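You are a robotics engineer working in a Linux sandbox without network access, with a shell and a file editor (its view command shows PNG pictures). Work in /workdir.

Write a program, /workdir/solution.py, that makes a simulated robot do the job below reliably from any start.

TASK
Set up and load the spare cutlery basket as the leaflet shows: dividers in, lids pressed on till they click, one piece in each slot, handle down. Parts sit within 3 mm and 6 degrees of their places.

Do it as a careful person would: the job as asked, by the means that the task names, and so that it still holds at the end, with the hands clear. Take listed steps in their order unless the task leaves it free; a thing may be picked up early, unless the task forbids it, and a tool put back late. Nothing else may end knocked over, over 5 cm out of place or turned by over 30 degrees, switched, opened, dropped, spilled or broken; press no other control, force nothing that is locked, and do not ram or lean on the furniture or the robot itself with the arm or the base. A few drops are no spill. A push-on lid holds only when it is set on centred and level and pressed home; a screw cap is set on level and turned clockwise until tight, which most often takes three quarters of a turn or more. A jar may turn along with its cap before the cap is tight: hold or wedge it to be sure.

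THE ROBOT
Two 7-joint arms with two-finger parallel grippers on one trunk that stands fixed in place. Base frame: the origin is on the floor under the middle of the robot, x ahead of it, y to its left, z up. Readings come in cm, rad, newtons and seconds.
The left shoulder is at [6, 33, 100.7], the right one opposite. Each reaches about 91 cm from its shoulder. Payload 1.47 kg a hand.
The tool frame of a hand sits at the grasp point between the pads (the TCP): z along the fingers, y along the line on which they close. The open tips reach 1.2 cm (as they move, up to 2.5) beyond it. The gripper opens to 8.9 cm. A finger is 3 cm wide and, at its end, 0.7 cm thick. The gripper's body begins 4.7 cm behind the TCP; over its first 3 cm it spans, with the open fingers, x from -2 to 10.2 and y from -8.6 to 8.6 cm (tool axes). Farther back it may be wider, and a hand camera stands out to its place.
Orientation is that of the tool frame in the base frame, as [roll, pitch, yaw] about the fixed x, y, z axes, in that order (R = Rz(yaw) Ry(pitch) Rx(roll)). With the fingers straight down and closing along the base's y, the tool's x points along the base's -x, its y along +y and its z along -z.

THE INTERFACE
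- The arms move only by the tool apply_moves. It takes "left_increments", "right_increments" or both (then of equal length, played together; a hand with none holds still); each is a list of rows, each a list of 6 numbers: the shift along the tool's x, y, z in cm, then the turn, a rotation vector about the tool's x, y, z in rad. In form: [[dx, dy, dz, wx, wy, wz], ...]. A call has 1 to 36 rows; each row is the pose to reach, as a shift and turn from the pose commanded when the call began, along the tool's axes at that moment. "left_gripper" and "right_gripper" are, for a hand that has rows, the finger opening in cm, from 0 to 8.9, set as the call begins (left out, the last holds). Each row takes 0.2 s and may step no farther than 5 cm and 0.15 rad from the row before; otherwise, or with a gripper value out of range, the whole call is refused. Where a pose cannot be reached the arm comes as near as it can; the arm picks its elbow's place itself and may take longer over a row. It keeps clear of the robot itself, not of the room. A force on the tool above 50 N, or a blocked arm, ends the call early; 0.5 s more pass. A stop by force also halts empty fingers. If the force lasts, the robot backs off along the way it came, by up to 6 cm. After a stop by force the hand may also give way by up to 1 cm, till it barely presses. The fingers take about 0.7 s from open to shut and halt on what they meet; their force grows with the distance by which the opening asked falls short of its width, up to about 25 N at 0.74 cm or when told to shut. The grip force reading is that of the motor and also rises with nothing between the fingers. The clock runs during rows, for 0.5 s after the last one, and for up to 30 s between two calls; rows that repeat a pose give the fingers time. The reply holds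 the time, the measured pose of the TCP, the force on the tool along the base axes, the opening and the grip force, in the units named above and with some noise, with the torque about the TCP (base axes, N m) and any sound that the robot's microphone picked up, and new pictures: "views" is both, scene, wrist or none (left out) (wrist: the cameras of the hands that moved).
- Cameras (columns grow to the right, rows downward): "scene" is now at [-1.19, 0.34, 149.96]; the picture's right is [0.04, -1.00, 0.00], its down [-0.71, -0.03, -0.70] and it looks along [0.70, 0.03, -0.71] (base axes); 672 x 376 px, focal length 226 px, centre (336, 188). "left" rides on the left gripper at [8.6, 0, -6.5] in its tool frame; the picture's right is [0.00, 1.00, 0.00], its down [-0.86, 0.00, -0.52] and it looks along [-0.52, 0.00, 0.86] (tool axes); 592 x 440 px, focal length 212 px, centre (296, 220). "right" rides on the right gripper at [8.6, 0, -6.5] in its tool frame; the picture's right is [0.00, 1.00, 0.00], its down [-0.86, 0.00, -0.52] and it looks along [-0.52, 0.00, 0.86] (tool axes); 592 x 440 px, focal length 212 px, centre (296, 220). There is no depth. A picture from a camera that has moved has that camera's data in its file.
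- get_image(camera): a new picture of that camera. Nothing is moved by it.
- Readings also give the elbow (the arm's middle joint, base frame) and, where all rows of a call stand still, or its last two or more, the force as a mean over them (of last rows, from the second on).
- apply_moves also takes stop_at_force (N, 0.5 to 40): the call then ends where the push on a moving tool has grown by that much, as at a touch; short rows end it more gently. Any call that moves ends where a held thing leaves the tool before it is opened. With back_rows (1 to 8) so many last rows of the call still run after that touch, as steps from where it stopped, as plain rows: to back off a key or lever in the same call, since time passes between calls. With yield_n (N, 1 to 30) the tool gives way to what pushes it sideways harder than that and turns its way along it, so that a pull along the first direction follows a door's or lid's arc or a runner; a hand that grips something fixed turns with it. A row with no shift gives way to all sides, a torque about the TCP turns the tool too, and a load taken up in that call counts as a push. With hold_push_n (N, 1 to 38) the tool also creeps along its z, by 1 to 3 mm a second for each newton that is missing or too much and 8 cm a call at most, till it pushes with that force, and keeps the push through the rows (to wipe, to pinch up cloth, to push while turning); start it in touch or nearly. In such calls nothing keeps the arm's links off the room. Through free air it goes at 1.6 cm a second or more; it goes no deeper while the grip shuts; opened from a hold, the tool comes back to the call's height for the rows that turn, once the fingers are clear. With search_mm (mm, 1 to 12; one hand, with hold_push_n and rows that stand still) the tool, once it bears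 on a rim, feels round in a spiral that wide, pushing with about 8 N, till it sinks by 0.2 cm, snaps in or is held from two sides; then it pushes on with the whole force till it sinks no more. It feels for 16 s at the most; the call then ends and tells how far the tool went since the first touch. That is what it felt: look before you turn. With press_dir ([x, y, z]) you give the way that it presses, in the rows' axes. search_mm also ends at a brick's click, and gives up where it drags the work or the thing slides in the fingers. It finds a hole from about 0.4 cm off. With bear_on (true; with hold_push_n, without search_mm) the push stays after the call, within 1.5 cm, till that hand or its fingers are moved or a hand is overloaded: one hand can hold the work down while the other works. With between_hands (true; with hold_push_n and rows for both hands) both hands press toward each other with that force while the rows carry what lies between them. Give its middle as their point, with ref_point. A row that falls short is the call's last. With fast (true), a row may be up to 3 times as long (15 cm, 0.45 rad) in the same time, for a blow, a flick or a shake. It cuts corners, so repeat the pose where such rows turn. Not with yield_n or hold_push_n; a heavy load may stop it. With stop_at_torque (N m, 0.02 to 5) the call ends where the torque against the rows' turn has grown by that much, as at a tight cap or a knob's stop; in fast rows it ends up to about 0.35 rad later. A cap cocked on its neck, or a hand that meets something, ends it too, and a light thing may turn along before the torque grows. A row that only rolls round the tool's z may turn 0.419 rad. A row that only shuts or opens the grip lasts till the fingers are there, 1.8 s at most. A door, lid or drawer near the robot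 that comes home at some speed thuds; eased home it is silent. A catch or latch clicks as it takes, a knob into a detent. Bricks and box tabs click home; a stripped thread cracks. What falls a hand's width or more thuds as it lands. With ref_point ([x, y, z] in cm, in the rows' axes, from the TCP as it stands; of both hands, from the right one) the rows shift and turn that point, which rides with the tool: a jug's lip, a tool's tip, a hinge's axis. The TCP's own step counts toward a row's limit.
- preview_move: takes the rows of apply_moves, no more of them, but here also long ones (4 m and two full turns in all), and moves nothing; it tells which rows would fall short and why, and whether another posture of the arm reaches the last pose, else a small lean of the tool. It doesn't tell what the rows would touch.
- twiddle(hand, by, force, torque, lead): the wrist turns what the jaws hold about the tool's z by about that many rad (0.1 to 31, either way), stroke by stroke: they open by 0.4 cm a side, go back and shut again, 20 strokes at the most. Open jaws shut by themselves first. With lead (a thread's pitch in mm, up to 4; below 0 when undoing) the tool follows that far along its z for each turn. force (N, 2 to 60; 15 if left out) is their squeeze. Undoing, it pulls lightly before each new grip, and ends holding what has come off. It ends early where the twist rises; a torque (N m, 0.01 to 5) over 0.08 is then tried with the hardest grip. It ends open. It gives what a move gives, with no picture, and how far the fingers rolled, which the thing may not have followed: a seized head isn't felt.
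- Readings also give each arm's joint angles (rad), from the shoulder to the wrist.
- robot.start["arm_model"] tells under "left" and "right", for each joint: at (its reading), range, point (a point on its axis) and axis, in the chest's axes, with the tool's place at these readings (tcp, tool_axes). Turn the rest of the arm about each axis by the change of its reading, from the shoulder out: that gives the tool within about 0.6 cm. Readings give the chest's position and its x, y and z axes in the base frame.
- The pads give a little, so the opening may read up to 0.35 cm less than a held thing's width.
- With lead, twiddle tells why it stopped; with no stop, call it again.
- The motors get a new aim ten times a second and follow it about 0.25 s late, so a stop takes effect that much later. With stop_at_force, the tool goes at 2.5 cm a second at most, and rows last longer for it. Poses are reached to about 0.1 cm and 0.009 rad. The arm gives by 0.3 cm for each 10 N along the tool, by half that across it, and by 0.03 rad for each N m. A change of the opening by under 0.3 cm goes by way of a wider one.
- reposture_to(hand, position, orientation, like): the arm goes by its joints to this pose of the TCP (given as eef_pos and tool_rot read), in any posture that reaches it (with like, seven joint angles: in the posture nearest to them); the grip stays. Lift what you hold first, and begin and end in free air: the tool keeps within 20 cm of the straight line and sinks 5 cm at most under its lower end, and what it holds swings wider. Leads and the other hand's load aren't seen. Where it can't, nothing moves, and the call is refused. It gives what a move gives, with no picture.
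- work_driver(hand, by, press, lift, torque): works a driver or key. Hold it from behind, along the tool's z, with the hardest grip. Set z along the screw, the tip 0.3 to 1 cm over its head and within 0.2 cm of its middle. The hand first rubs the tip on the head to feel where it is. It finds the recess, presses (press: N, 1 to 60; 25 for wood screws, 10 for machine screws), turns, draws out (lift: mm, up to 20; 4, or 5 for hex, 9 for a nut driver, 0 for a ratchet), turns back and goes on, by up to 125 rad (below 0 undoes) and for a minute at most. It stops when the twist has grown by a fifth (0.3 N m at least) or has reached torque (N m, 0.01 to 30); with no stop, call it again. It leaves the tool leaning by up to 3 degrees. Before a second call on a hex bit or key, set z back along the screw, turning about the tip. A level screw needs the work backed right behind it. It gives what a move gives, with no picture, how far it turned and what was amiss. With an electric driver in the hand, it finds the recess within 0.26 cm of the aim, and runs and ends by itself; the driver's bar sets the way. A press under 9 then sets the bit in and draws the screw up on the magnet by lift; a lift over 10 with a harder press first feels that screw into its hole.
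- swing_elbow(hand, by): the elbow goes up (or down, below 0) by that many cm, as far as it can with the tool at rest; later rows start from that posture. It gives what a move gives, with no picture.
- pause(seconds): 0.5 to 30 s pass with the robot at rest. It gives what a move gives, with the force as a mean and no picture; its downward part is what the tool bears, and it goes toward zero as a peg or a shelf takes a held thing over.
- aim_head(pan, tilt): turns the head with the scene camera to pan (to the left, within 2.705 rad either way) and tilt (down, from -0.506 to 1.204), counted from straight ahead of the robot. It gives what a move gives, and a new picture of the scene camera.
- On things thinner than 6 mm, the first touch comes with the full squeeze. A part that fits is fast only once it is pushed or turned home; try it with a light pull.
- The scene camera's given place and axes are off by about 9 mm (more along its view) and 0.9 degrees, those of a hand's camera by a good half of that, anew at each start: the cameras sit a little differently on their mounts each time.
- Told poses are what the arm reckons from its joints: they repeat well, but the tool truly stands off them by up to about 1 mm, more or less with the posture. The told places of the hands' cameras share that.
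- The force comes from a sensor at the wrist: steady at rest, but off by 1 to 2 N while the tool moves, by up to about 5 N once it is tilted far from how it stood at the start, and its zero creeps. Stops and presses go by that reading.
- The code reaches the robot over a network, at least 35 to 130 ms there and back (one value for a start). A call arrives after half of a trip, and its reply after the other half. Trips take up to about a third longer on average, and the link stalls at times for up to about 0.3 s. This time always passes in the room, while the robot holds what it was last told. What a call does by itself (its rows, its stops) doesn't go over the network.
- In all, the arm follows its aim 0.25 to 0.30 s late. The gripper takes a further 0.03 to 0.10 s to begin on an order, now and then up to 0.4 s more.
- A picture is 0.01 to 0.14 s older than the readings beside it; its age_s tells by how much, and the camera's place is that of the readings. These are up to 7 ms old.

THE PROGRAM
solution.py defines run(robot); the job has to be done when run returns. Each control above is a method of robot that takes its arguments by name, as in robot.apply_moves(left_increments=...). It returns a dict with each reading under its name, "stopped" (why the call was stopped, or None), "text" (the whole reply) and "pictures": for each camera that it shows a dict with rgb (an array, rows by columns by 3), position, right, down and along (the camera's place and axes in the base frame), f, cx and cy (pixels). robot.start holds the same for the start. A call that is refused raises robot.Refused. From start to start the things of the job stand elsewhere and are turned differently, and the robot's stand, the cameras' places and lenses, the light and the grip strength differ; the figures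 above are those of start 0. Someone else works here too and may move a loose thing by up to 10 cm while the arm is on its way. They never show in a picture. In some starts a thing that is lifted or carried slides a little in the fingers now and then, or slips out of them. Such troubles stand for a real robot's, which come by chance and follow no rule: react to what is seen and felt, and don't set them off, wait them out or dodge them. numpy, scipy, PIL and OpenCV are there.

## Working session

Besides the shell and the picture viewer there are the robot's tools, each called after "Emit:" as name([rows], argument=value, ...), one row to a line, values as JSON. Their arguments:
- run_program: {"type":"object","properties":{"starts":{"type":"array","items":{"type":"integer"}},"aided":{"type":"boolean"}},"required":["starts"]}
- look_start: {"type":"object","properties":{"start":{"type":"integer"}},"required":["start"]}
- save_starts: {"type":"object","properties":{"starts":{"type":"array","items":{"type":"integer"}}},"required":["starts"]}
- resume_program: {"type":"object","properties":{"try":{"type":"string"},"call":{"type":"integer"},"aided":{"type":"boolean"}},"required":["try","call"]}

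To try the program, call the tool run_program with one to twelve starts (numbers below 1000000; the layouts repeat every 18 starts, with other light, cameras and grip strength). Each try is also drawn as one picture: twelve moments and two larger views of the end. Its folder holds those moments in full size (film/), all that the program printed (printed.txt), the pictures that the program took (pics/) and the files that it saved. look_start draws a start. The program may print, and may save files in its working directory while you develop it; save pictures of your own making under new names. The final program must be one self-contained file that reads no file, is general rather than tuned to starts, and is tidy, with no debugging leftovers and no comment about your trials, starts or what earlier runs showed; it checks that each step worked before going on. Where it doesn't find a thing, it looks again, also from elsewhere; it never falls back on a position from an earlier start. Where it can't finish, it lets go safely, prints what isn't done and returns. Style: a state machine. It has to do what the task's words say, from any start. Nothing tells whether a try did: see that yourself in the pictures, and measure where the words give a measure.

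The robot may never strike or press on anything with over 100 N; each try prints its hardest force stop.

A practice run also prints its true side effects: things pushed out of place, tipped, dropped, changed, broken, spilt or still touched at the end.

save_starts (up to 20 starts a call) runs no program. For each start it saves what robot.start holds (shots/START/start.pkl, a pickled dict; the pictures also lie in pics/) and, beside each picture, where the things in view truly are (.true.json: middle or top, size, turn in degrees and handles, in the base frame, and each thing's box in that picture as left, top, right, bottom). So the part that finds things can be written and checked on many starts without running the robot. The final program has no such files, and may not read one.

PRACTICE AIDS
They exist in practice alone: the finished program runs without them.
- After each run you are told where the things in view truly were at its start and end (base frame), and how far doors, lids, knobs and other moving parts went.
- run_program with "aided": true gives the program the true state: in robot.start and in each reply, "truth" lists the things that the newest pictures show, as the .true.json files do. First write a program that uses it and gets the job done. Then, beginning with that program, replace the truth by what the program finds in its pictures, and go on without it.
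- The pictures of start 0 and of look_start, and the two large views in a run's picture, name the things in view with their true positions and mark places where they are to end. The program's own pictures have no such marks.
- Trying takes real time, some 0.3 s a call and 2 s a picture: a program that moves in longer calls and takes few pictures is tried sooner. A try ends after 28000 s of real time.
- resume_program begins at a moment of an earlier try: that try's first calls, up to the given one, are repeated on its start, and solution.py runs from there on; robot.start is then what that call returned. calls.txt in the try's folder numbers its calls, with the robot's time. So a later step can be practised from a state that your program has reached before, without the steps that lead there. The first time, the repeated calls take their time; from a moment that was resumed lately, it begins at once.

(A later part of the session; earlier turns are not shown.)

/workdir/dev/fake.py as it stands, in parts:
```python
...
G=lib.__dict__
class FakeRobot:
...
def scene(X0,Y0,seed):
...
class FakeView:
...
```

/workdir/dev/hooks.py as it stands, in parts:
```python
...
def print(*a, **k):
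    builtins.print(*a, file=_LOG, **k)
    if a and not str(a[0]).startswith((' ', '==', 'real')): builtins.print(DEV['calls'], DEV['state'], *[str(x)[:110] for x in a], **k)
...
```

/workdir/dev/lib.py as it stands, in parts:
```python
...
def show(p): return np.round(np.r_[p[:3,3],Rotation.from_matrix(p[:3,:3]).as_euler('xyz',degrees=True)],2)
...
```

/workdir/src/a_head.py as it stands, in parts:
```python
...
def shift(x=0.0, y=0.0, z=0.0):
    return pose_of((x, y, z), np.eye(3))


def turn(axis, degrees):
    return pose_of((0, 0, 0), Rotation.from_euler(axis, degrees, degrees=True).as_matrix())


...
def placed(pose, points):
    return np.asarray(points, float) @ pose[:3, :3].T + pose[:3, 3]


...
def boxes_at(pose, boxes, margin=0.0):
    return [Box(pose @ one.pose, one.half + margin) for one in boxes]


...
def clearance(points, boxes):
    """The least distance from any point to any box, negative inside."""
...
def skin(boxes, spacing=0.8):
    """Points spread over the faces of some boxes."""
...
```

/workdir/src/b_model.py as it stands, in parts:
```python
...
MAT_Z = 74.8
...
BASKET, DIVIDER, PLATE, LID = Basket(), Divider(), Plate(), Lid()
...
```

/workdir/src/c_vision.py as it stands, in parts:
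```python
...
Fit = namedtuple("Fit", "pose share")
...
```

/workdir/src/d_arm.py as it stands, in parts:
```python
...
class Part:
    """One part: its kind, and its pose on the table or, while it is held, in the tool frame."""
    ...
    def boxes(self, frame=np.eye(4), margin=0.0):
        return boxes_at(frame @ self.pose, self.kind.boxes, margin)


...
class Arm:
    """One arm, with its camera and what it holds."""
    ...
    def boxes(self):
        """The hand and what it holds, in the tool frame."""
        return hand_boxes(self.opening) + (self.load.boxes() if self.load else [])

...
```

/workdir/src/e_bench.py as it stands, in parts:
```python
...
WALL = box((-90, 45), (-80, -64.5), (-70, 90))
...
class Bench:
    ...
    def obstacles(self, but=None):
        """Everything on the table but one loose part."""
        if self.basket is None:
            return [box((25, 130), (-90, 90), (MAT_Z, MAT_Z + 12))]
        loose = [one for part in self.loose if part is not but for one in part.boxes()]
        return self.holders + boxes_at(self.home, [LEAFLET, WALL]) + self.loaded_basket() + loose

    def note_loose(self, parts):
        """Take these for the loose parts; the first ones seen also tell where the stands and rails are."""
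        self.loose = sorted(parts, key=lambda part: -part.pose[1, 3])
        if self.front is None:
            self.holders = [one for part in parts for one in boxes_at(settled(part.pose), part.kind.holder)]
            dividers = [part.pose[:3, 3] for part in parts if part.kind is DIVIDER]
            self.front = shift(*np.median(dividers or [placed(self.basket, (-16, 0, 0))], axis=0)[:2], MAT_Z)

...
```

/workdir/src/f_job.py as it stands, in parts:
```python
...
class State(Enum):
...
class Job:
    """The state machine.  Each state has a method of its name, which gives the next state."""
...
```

```bash
cd /workdir && export OMP_NUM_THREADS=1 && cat > dev/fallen.py <<'E'
"""Kinematic stand-in with one fallen divider."""
from fake import *
import fake
def one(seed):
    rng=np.random.default_rng(seed)
    X0,Y0=((63,-5.5),(63,4.5),(58,-.5),(53,-.5),(48,4.5),(48,-10.5),(48,-15.5),(43,-5.5))[seed%8]
    R=FakeRobot(False); job=Job(R); B,parts=scene(X0,Y0,seed); b=job.bench
    b.basket=b.home=B; b.note_loose(parts); b.stands=[p.pose for p in parts[:3]]
    for a in job.arms: a.linkage.wall_y=placed(b.home,WALL.pose[:3,3]+WALL.half)[1]
    b.loose=[p for p in b.loose if p.kind is not DIVIDER]; job.todo=job.todo[2:3]
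    for _ in range(2000):
        roll=rng.choice((-1,1))*rng.choice((90,90,82,75,65)); way=rng.normal()*15
        T=turn('z',way)@turn('x',roll); h=np.abs(T[2,:3])@DIVIDER.boxes[0].half
        pose=shift(X0+rng.uniform(-2,3),Y0+rng.uniform(-12,12),MAT_Z+h+rng.choice((0,0,1.5)))@T@shift(z=-3.65)
        if clearance(skin(boxes_at(pose,DIVIDER.boxes),.3),b.obstacles())>-0.01: break
    b.loose.insert(0,Part(DIVIDER,pose))
    Arm.look=lambda s: FakeView()
    G['refine']=lambda views,pose,*a,**k: Fit(pose,1); G['match_plate']=lambda v,g,*a: g[0]
    G['find_parts']=lambda v,k,c,s,sc,e=None: [e]
    close=Arm.__dict__.get('_close') or Arm.close; Arm._close=close
    def cl(s,l,w): R.width=w.width; close(s,l,w); R.width=0
    Arm.close=cl
    state=State.CHOOSE; log=[]; t=time.process_time()
    while state not in (State.DONE,State.FINISH):
        try:
            was=state; state=getattr(job,state.name.lower())()
            if was is State.CHOOSE and state is State.PICK:
                p=job.plan; log.append(f"{p.arm.side[0]}{p.grip}{'R' if p.relay else ''}({p.cost:.1f})"+(f" offer {show(p.passing[1])} taker {show(p.passing[0].tool)[[0,4]]}" if p.passing else ''))
        except Trouble as e:
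            log.append(f'!! {state.name}: {e}'); break
    print(seed,(X0,Y0),np.round(show(pose@shift(z=3.65))-(X0,Y0,0,0,0,0),1),'cpu %.0f worst %.1f'%(time.process_time()-t,R.worst),*log,flush=True)
if __name__=='__main__':
    from multiprocessing import Pool
    with Pool(2) as P: P.map(one,range(int(sys.argv[1]),int(sys.argv[2])),1)
E
time timeout 560 python3 dev/fallen.py 0 24 | sed 's/  */ /g'
```

```text
1 (63, 4.5) [ 1.6 1. 76.5 -90. 0. -40.7] cpu 3 worst 0.0 !! CHOOSE: there is no way to take a divider
2 (58, -0.5) [-1.7 -5.4 78. 65. 0. -4.9] cpu 7 worst 0.2 r1(1.0)
0 (63, -5.5) [ 1.7 1. 77.4 75. 0. 19.6] cpu 11 worst 0.1 l16(4.4) offer [ 61.74 -10.79 89.71 55. 0. 25. ] taker [ -2.15 -28. ]
3 (53, -0.5) [-0.6 3.6 76.5 90. 0. -5.9] cpu 6 worst 0.0 l15(1.3) offer [ 54.26 10.21 85.71 55. -0. -25. ] taker [ -2.15 -28. ]
4 (48, 4.5) [ 0.3 -3.3 76.5 90. 0. 11.2] cpu 6 worst 0.1 l15(0.8) offer [ 49.26 15.21 85.71 55. -0. -25. ] taker [ -2.15 -28. ]
5 (48, -10.5) [ 0.6 -5.1 78. 65. 0. -19.9] cpu 8 worst 0.1 l18(1.9) offer [ 47.12 -16.6 88.81 35. 0. 25. ] taker [ -2.15 -28. ]
6 (48, -15.5) [-1.8 -7. 77. 82. 0. 5.7] cpu 8 worst 0.1 l23(0.9) offer [ 46.74 -20.79 89.71 55. 0. 25. ] taker [1. 0.]
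7 (43, -5.5) [ 2.1 7.1 76.5 -90. 0. 0.9] cpu 7 worst 0.1 l27(0.9) offer [ 42.12 -11.6 84.81 35. 0. 25. ] taker [1. 0.]
8 (63, -5.5) [ -0.7 2.2 78. -65. 0. 9.2] cpu 8 worst 0.1 l22(2.3) offer [ 62.12 -11.6 88.81 35. 0. 25. ] taker [ -2.15 -28. ]
10 (58, -0.5) [ 2.1 -8.4 78. 65. 0. -10.9] cpu 7 worst 0.4 r19(1.3) offer [ 59.26 -11.21 85.71 -55. -0. 25. ] taker [ -2.15 -28. ]
9 (63, 4.5) [ 2.6 -11.4 78. 65. 0. 6.5] cpu 12 worst 0.5 l17(1.9) offer [ 63.88 14.4 88.81 35. 0. -25. ] taker [ -2.15 -28. ] !! INSERT_DIVIDER: the left arm found no free way
11 (53, -0.5) [ -1.4 10.8 77. -82. 0. 8.6] cpu 7 worst 0.0 r16(2.0) offer [ 54.26 -11.21 85.71 -55. -0. 25. ] taker [ -2.15 -28. ]
12 (48, 4.5) [ 0.7 -9.4 78. -65. 0. -0.3] cpu 6 worst 0.2 r15(0.9) offer [ 46.74 9.79 89.71 -55. 0. -25. ] taker [ -2.15 -28. ]
14 (48, -15.5) [-1.7 3.5 77. 82. 0. 39.8] cpu 6 worst 0.2 l27(0.9) offer [ 47.12 -21.6 84.81 35. 0. 25. ] taker [1. 0.]
13 (48, -10.5) [ -2. 9.8 77.4 -75. 0. 27.4] cpu 7 worst 0.2 r16(2.5) offer [ 49.26 -13.21 85.71 -55. -0. 25. ] taker [ -2.15 -28. ]
15 (43, -5.5) [ -0.3 -10.9 75.9 75. 0. 11.8] cpu 5 worst 0.2 l31(6.2) offer [ 41.74 -10.79 89.71 55. 0. 25. ] taker [ -2.15 -28. ]
16 (63, -5.5) [ 0.8 -2.2 78. -65. 0. 14.9] cpu 6 worst 0.2 r10(4.7)
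17 (63, 4.5) [ 0.8 2.6 77.4 75. 0. 8.9] cpu 5 worst 0.1 l15(0.7) offer [63. 14.59 88.81 35. 0. 0. ] taker [ -2.15 -28. ]
18 (58, -0.5) [ -0.6 -10. 76.5 90. 0. -17. ] cpu 6 worst 0.4 r36(3.9) offer [ 59.26 -11.21 85.71 -55. -0. 25. ] taker [ -2.15 -28. ]
20 (48, 4.5) [ 0.3 2.8 76.5 90. 0. -3.6] cpu 6 worst 0.1 l15(0.8) offer [ 49.26 15.21 85.71 55. -0. -25. ] taker [ -2.15 -28. ]
21 (48, -10.5) [ 1.4 11.8 77.4 75. 0. 8.8] cpu 7 worst 0.2 r22(3.7) offer [ 48.88 -20.4 88.81 -35. 0. 25. ] taker [ -2.15 -28. ]
19 (53, -0.5) [ 0.7 -4.5 76.5 -90. 0. 8.9] cpu 17 worst 0.2 r47R(5.2) r19(2.9) offer [ 54.26 -11.21 85.71 -55. -0. 25. ] taker [ -2.15 -28. ]
23 (43, -5.5) [-0.9 5.2 77.4 75. 0. 13.6] cpu 8 worst 0.1 r19(0.9) offer [ 44.26 -16.21 85.71 -55. -0. 25. ] taker [ -2.15 -28. ]
22 (48, -15.5) [ -1.8 -0.5 77. -82. 0. 7.1] cpu 21 worst 0.1 r31R(5.2) l23(2.9) offer [ 46.74 -20.79 89.71 55. 0. 25. ] taker [1. 0.]
real	1m43.408s
user	3m12.235s
sys	0m0.323s
```

```bash
cd /workdir; wc -l src/*.py; cat src/a_head.py src/b_model.py
```

```text
  134 src/a_head.py
  331 src/b_model.py
  418 src/c_vision.py
  300 src/d_arm.py
  199 src/e_bench.py
  478 src/f_job.py
 1860 total
"""Set up and load the spare cutlery basket: dividers, lids, then the cutlery bay by bay.

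Lengths are in cm.  A pose is a 4 x 4 matrix, in the base frame unless its name says otherwise.
"""
from collections import namedtuple
from contextlib import suppress
from enum import Enum, auto
from functools import lru_cache
from itertools import product

import cv2
import numpy as np
from scipy.optimize import least_squares
from scipy.spatial.transform import Rotation


# ---------------------------------------------------------------- poses and boxes

Box = namedtuple("Box", "pose half")


def pose_of(place, axes):
    pose = np.eye(4)
    pose[:3, :3], pose[:3, 3] = axes, place
    return pose


def shift(x=0.0, y=0.0, z=0.0):
    return pose_of((x, y, z), np.eye(3))


def turn(axis, degrees):
    return pose_of((0, 0, 0), Rotation.from_euler(axis, degrees, degrees=True).as_matrix())


def nudge(step):
    """The pose for a shift and a rotation vector (six numbers)."""
    return pose_of(step[:3], Rotation.from_rotvec(step[3:6]).as_matrix())


def nudges(steps):
    poses = np.tile(np.eye(4), (len(steps), 1, 1))
    poses[:, :3, :3], poses[:, :3, 3] = Rotation.from_rotvec(steps[:, 3:]).as_matrix(), steps[:, :3]
    return poses


def inverse(pose):
    return pose_of(-pose[:3, 3] @ pose[:3, :3], pose[:3, :3].T)


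def step_between(first, second):
    """Shift and rotation vector from one pose to another, along the axes of the first."""
    change = inverse(first) @ second
    return np.r_[change[:3, 3], Rotation.from_matrix(change[:3, :3]).as_rotvec()]


def apart(first, second):
    """Distance and angle (degrees) between two poses."""
    step = step_between(first, second)
    return np.linalg.norm(step[:3]), np.degrees(np.linalg.norm(step[3:]))


def placed(pose, points):
    return np.asarray(points, float) @ pose[:3, :3].T + pose[:3, 3]


def placed_by_each(poses, points):
    return points @ poses[:, :3, :3].transpose(0, 2, 1) + poses[:, None, :3, 3]


def raised(pose, height):
    return shift(z=height) @ pose


def backed(tool, distance):
    """A tool's pose drawn back, as nearly upward as it can go without moving along its closing line."""
    closing = tool[:3, 1]
    return shift(*distance * unit((0, 0, 1) - closing[2] * closing)) @ tool


def heading(pose):
    return np.degrees(np.arctan2(pose[1, 0], pose[0, 0]))


def levelled(pose, z):
    """The same place and heading, level at the height z."""
    return shift(*pose[:2, 3], z) @ turn("z", heading(pose))


def unit(vectors):
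    return vectors / (np.linalg.norm(vectors, axis=-1, keepdims=True) + 1e-9)


def box(xs, ys, zs):
    spans = np.array([xs, ys, zs], float)
    return Box(shift(*spans.mean(1)), np.abs(spans[:, 1] - spans[:, 0]) / 2)


def boxes_at(pose, boxes, margin=0.0):
    return [Box(pose @ one.pose, one.half + margin) for one in boxes]


def hidden(eye, points, boxes):
    """Which points have a box between them and the eye."""
    covered = np.zeros(len(points), bool)
    for one in boxes:
        start = placed(inverse(one.pose), eye)
        ray = (points - eye) @ one.pose[:3, :3] + 1e-9
        ends = np.array([(-one.half - start) / ray, (one.half - start) / ray])
        enter, leave = ends.min(0).max(1), ends.max(0).min(1)
        covered |= (0 < enter) & (enter < leave) & (enter < 0.99)
    return covered


def clearance(points, boxes):
    """The least distance from any point to any box, negative inside."""
    least = 99.0
    for one in boxes:
        out = np.abs(placed(inverse(one.pose), points)) - one.half
        gaps = np.linalg.norm(np.maximum(out, 0), axis=1) + np.minimum(out.max(1), 0)
        least = min(least, gaps.min())
    return least


def skin(boxes, spacing=0.8):
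    """Points spread over the faces of some boxes."""
    points = []
    for one in boxes:
        ticks = [np.linspace(-half, half, int(2 * half / spacing) + 2) for half in one.half]
        grid = np.stack(np.meshgrid(*ticks), -1).reshape(-1, 3)
        points.append(placed(one.pose, grid[np.isclose(np.abs(grid), one.half).any(1)]))
    return np.vstack(points)


# ---------------------------------------------------------------- the parts and the hand

MAT_Z = 74.8

# Points on the edges of a part, each with the edge's direction, the way out of the part and the
# depth of the side wall below it.
Edges = namedtuple("Edges", "points along out wall")


def joined(parts):
    return Edges(*(np.concatenate(column) for column in zip(*parts)))


def edge(start, end, out, count, wall=0.0):
    start, end = np.array(start, float), np.array(end, float)
    points = start + (np.arange(count)[:, None] + 0.5) / count * (end - start)
    return Edges(points, np.tile(unit(end - start), (count, 1)),
                 np.tile(np.array(out, float), (count, 1)), np.full(count, wall))


def rectangle(x, half_x, half_y, z, counts, wall, hole=False):
    """The edges of a level face or hole, short of its corners."""
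    way, long_x, long_y = -1 if hole else 1, half_x - 0.12, half_y - 0.12
    sides = []
    for side in (1, -1):
        at_x, at_y = x + side * half_x, side * half_y
        sides.append(edge((x - long_x, at_y, z), (x + long_x, at_y, z), (0, way * side, 0), counts[0], wall))
        sides.append(edge((at_x, -long_y, z), (at_x, long_y, z), (way * side, 0, 0), counts[1], wall))
    return joined(sides)


def outline(solid, eye, rounding, facing):
    """The silhouette of a box with rounded edges, without an end whose face is turned that much to the eye."""
    core, sides = solid.half - rounding, []
    for axis in range(3):
        across = [other for other in range(3) if other != axis]
        for signs in ((1, 1), (1, -1), (-1, 1), (-1, -1)):
            corner = np.zeros(3)
            corner[across] = signs
            middle, along = solid.pose[:3, 3] + corner * core, np.eye(3)[axis]
            out = unit(np.cross(along, middle - eye))
            out = out if out @ corner > 0 else -out
            if (out * corner)[across].min() >= 0 and corner[0] * unit(eye - middle)[0] < facing:
                middle, half = middle + rounding * out, along * (core[axis] - 0.08)
                sides.append(edge(middle - half, middle + half, out, 24 if core[axis] > 2 else 9))
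    return joined(sides)


def within(x, y, half_x, half_y):
    return (np.abs(x) <= half_x) & (np.abs(y) <= half_y)


def finger_tip(opening):
    """How far the fingers end beyond the TCP; they swing on links."""
    return np.sqrt(5.5 ** 2 - (opening / 2 - 0.9) ** 2) - 3.0


def hand_boxes(opening):
    """Body, camera, fingers and links, in the tool frame."""
    tip, gap = finger_tip(opening), opening / 2
    knuckle_y, knuckle_z = 5.1 + 1.05 * gap - 0.06 * gap ** 2, -4.0 - 0.3 * gap - 0.075 * gap ** 2
    boxes = [box((-2.3, 2.7), (-5.1, 5.1), (-17, -4.8)), box((-5.5, -2.3), (-1.8, 1.8), (-12.3, -8)),
             box((7.2, 10.6), (-2.2, 2.2), (-10, -6.6)), box((2.7, 7.2), (-0.8, 0.8), (-12.5, -9))]
    for side in (1, -1):
        boxes += [box((-1.5, 1.5), (side * gap, side * (gap + 0.7)), (tip - 1.2, tip)),
                  box((-1.5, 1.5), (side * gap, side * (gap + 1.4)), (tip - 4.9, tip - 1.2)),
                  box((-1.3, 1.3), (side * gap, side * (gap + 2.9)), (tip - 7.2, tip - 4.9)),
                  box((-0.7, 0.7), (side * (gap + 2), side * knuckle_y), (knuckle_z - 2, knuckle_z + 0.65))]
    return boxes


@lru_cache(None)
def hand_skin(opening):
    """Points on the hand, closest together on the fingers."""
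    boxes = hand_boxes(opening)
    return np.vstack([skin(boxes, 0.9), skin([one for one in boxes if one.pose[2, 3] > -2.5], 0.35)])


def tool_over(x, z, lean, depth=2.45):
    """A tool pose whose axis runs down through (x, 0, z), depth beyond the TCP.

    The fingers close along y and point toward +x by lean degrees; the camera is on the +x side.
    """
    return shift(x, 0, z) @ turn("y", -lean) @ turn("x", 180) @ shift(z=-depth)


def corner_drop(lean):
    """How far a leaning finger's lower corner lies below the middle of its tip."""
    return 1.5 * abs(np.sin(np.radians(lean)))


class Grip(namedtuple("Grip", "tool dislike width opening slack last", defaults=(0.0, 0.0, 0.4, True))):
    """A way to hold a part.

    It has the tool's pose in the part's frame, how much less it is liked, the part's width there, how wide
    the fingers open, how far short they may stop, and whether the part can be put in its place so held.
    """

    @property
    def sink(self):
        """How much farther the finger tips reach once they have shut."""
        return max(finger_tip(self.width) - finger_tip(self.opening), 0.0)


# Each kind of part below tells its colour (tint), its solid boxes and those of its holder, the edges to
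# look for from an eye, the turns (flips) that leave it the same, the grips that suit it where it lies,
# the last grips for putting it in, and its poses when it is laid on the mat or offered to the other hand.
# A grey part's pattern is 1 on its pale top face, which lies at the height top, and -1 on what is darker
# beside it.


class Basket:
    """Its frame lies under its middle, with x away from the robot and y toward its handle."""

    name, tint = "basket", "grey"
    floor, top = 0.4, 7.9
    bays, grooves = (9.0, 3.0, -3.0, -9.0), (6.0, 0.0, -6.0)
    body = [box((-6.55, 6.55), (-12.47, 12.47), (0, top)), box((-3.1, 3.1), (12.47, 14.9), (6.0, 7.4))]

    def __init__(self):
        self.boxes = [box((side * 5.75, side * 6.25), (y - 0.6, y + 0.6), (self.top, self.top + 0.7))
                      for side in (1, -1) for y in self.bays]
        ledge, end = self.top, self.top - 0.23
        self.rim = joined([one for side in (1, -1) for one in (
            edge((side * 6.55, -12.2, ledge), (side * 6.55, 12.2, ledge), (side, 0, 0), 60, 0.5),
            edge((side * 5.17, -11.7, ledge), (side * 5.17, 11.7, ledge), (-side, 0, 0), 50, 7.0),
            edge((-4.9, side * 12.47, end), (4.9, side * 12.47, end), (0, side, 0), 30, 0.8),
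            edge((-4.9, side * 11.97, end), (4.9, side * 11.97, end), (0, -side, 0), 20, 7.0))])

    def edges(self, eye):
        return self.rim

    def pattern(self, x, y):
        rim = within(x, y, 6.4, 12.3) & ~within(x, y, 5.3, 11.8)
        return 1.0 * rim - (within(x, y, 7.9, 13.6) & ~within(x, y, 6.8, 12.7))


class Divider:
    """Its frame lies under its middle, with x along it.  Its top has a broad band without holes."""

    name, tint, flips = "divider", "grey", (0, 180)
    top = 7.3
    boxes = [box((-5.1, 5.1), (-0.2, 0.2), (0, top))]
    holder = [box((end * 3.0, end * 5.2), (side * 0.25, side * 0.7), (0, 1.5)) for end in (1, -1) for side in (1, -1)]
    holes = np.array([(x, 0, z) for x in np.arange(-3.6, 3.7, 0.8) for z in np.arange(1.15, 5.7, 0.9)])
    upside_down = shift(z=top) @ turn("x", 180)
    lying = [turn("z", way) @ shift(z=0.2) @ turn("x", side) @ shift(z=-3.65)
             for way in (0, 180) for side in (90, -90)]

    def edges(self, eye):
        return rectangle(0, 5.1, 0.2, self.top, (24, 8), self.top)

    def pattern(self, x, y):
        return 1.0 * within(x, y, 5.0, 0.14) - (within(x, y, 6.2, 0.75) & ~within(x, y, 5.3, 0.35))

    def by_top(self, x, lean, depth, dislike):
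        return Grip(tool_over(x, self.top - depth, lean), dislike, 0.4, 2.4, last=-3 < x < 2)

    def by_edges(self, pose, x, way, give, depth):
        """From above, across the top and the bottom edge; the hand rolls by up to give degrees less than the plate."""
        face = shift(x, 0, self.top / 2) @ turn("x", -90 if pose[2, 1] > 0 else 90) @ turn("z", way)
        roll = np.degrees(np.arcsin((pose @ face)[2, 1]))
        spared = np.clip(roll, -give, give)
        tool = face @ turn("x", -spared) @ tool_over(0, 0, 0, finger_tip(self.top))
        overlap = self.top / 2 * abs(np.sin(np.radians(spared)))
        lowest = placed(pose @ tool, hand_skin(self.top))[:, 2].min()
        depth = min(depth, (lowest - floor_under(self, pose)) / max(-(pose @ tool)[2, 2], 0.1) - overlap)
        dislike = 1.2 - depth + 0.02 * give if abs(roll) < 40 and depth > 0 else np.inf
        return Grip(tool @ shift(z=depth + overlap), dislike, 7.2, 8.7, max(depth, 0.4), False)

    def grips(self, pose):
        """By the top edge; less deep or nearer an end if something leans there; across the edges if it lies."""
        return (self.last_grips()
                + [self.by_top(x, lean, depth, 1.0 + 0.15 * abs(x) + 0.7 * (2.3 - depth))
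                   for x, lean in ((0, 15), (0, 0), (2.5, 15), (-2.5, 15), (4.2, 0), (-4.2, 15)) for depth in (2, 1.3)]
                + [self.by_edges(pose, x, way, give, depth) for x in (3.5, -3.5, 1.5, -1.5, 0) for way in (0, 180)
                   for give in (0, 15) for depth in (1.0, 0.4)])

    def last_grips(self):
        return [self.by_top(0.0, 15, 2.3, 0.0), self.by_top(-1.0, 28, 2.3, 0.4), self.by_top(1.0, 0, 2.3, 0.6)]

    def offers(self, side):
        return [shift(0, y, z) @ turn("z", way) @ turn("x", -roll * side) @ shift(z=-self.top / 2)
                for y, z, way, roll in product((-8, 0, 8), (13, 17), (-25, 0, 25), (35, 55))]


class Plate:
    """A divider as it is known from any side: by its silhouette."""

    tint, boxes = "grey", []

    def edges(self, eye):
        return outline(Divider.boxes[0], eye, 0.01, 1.0)


class Lid:
    """Its frame lies under its middle, with x along it; a block stands at each end."""

    name, tint, flips = "lid", "grey", (0, 180)
    top, slots = 0.8, (3.25, 0.0, -3.25)
    boxes = [box((-5.25, 5.25), (-2.85, 2.85), (0, top)),
             box((5.25, 6.7), (-1.4, 1.4), (0, 2.2)), box((-6.7, -5.25), (-1.4, 1.4), (0, 2.2))]
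    holder, lying = [], [turn("z", way) for way in (0, 60, -60)]

    def edges(self, eye):
        return joined([rectangle(0, 5.25, 2.85, self.top, (22, 16), self.top)]
                      + [rectangle(x, 0.575, 0.825, self.top, (4, 6), self.top, hole=True) for x in self.slots]
                      + [rectangle(x, 0.725, 1.4, 2.2, (3, 5), 2.2) for x in (5.97, -5.97)])

    def pattern(self, x, y):
        from_slot = np.min([np.abs(x - slot) for slot in self.slots], 0)
        plate = within(x, y, 5.1, 2.65) & ~within(from_slot, y, 0.7, 0.95)
        beside = within(x, y, 5.0, 4.0) & (np.abs(y) > 3.4)
        return 1.0 * plate - (beside | within(from_slot, y, 0.45, 0.7))

    def grips(self, pose):
        return self.last_grips()

    def last_grips(self):
        return [Grip(tool_over(-6.5, z, lean), dislike, 2.8, 4.4)
                for z, lean, dislike in ((1.3, 20, 0.0), (1.25, 30, 0.4), (1.15, 0, 0.5))]


class Head:
    """The steel of a piece of cutlery, by the corners (x, y) of half its outline."""

    tint, boxes = "grey", []

    def __init__(self, corners):
        corners = np.c_[corners, np.zeros(len(corners))]
        self.length, self.width = corners[-1, 0], 2 * corners[:, 1].max()
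        self.rim = joined([edge(start * mirror, end * mirror, np.cross((0, 0, 1), unit(end - start)) * mirror,
                                int(np.linalg.norm(end - start) / 0.25) + 1)
                           for start, end in zip(corners, corners[1:]) for mirror in ((1, 1, 1), (1, -1, 1))])

    def edges(self, eye):
        return self.rim


def fork_head(neck, shoulder, tines, tip, half_width):
    return Head([(neck, 0.28), (shoulder, 0.3), (tines, half_width), (tip, half_width - 0.12)])


def spoon_head(neck, middle, half_length, half_width):
    angles = np.linspace(np.pi - np.arcsin(0.3 / half_width), 0, 14)
    return Head([(neck, 0.28), *zip(middle + half_length * np.cos(angles), half_width * np.sin(angles))])


class Piece:
    """A kind of cutlery.  Its frame lies at the handle's end, x toward the head, z out of the hollow.

    The head is gripped at head_at, and bulges below the handle by bulge.
    """

    width, half_thickness, on_rails, flips = 1.35, 0.45, 1.4, (0,)

    def __init__(self, name, tint, handle, head, head_at, bulge):
        self.name, self.tint, self.handle, self.head, self.head_at = name, tint, handle, head, head_at
        self.length = length = head.length
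        thick, half = self.half_thickness, head.width / 2
        tip = 0.65 * half if bulge else half
        self.boxes = [box((0, handle), (-self.width / 2, self.width / 2), (-thick, thick)),
                      box((handle, length - 1.0), (-half, half), (-thick - bulge, thick)),
                      box((length - 1.0, length), (-tip, tip), (-thick, thick))]
        self.holder = [box((x - 0.3, x + 0.3), (-2.7, 2.7), (-self.on_rails, -thick)) for x in (1.3, handle + 0.7)]
        self.lying = [turn("z", way) @ shift(-length / 2, 0, thick) for way in (90, -90)]
        self.rivets = joined([edge((x + side, -0.08, 0.35), (x + side, 0.08, 0.35), (-np.sign(side), 0, 0), 5)
                              for x in (2.35, 7.18) for side in (0.16, -0.16)])

    def edges(self, eye):
        return outline(self.boxes[0], eye, 0.15, 0.28)

    def grips(self, pose):
        """By the handle, with the camera toward the head or away from it, clear of the mat or of the rails."""
        deep = np.clip(MAT_Z + 0.15 - placed(pose, (4, 0, 0))[2], -0.95, -0.3)
        holds = ((3.8, 0, 28, 0.0), (3.8, 0, 17, 0.3), (4.0, 180, 0, 0.3), (4.0, 180, -15, 0.6),
                 (2.0, 0, 28, 0.9), (5.5, 0, 28, 0.9), (5.5, 180, -15, 1.2))
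        return [Grip(shift(x) @ turn("z", way) @ tool_over(0, lowest + corner_drop(lean), lean), dislike + more,
                     self.width, 2.8, max(-0.2 - lowest, 0.4), False)
                for lowest, more in ((deep, 0.0), (-0.3, 0.8)) for x, way, lean, dislike in holds]

    def last_grips(self):
        """Across the head, leaning so that the piece can be stood on its handle from above."""
        return [Grip(turn("z", 180) @ tool_over(-self.head_at, 0, lean, depth=1.0), dislike,
                     self.head.width, self.head.width + 1.2) for lean, dislike in ((55, 0.0), (50, 0.3), (46, 0.8))]

    def offers(self, side):
        return [shift(0, y, 7) @ turn("z", way * side) @ shift(-9) for y in range(-12, 13, 6) for way in (90, 108)]


def floor_under(kind, pose):
    """The height of what a part lies on: the mat, or the lower table beside it."""
    return min(MAT_Z, placed(pose, skin(kind.boxes[:1], 99))[:, 2].min())


BASKET, DIVIDER, PLATE, LID = Basket(), Divider(), Plate(), Lid()
# How far the mouth of a slot lies above the basket's floor.
MOUTH = BASKET.top + LID.top - BASKET.floor


class Assembly:
    """The basket with the dividers and lids that are in it, as (kind, pose in its frame)."""

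    tint = "grey"

    def __init__(self, parts):
        self.boxes, edges = list(BASKET.boxes), [BASKET.rim]
        for kind, pose in parts:
            own = kind.edges(None)
            self.boxes += boxes_at(pose, kind.boxes)
            edges.append(own._replace(points=placed(pose, own.points)))
        self.all = joined(edges)

    def edges(self, eye):
        return self.all


# One kind for each bay, from the basket's handle on.
PIECES = (Piece("dinner fork", "blue", 10.5, fork_head(11.2, 13.95, 15.2, 19.6, 1.26), 17.9, 0.0),
          Piece("soup spoon", "red", 10.5, spoon_head(11.2, 16.2, 2.8, 1.8), 16.3, 0.3),
          Piece("cake fork", "yellow", 9.6, fork_head(10.2, 10.9, 11.8, 15.2, 0.96), 14.0, 0.0),
          Piece("coffee spoon", "green", 9.6, spoon_head(10.2, 12.7, 2.1, 1.26), 12.7, 0.1))

# The leaflet's steps in their order; place is in the basket's frame.  Each bay is filled from the back.
Step = namedtuple("Step", "label kind place")
STEPS = ([Step(f"divider {index + 1}", DIVIDER, shift(0, y, BASKET.floor)) for index, y in enumerate(BASKET.grooves)]
         + [Step(f"lid {index + 1}", LID, shift(0, y, BASKET.top)) for index, y in enumerate(BASKET.bays)]
         + [Step(f"{piece.name} {index + 1}", piece, shift(x, y, BASKET.floor) @ turn("y", -90))
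            for piece, y in zip(PIECES, BASKET.bays) for index, x in enumerate(LID.slots)])
```

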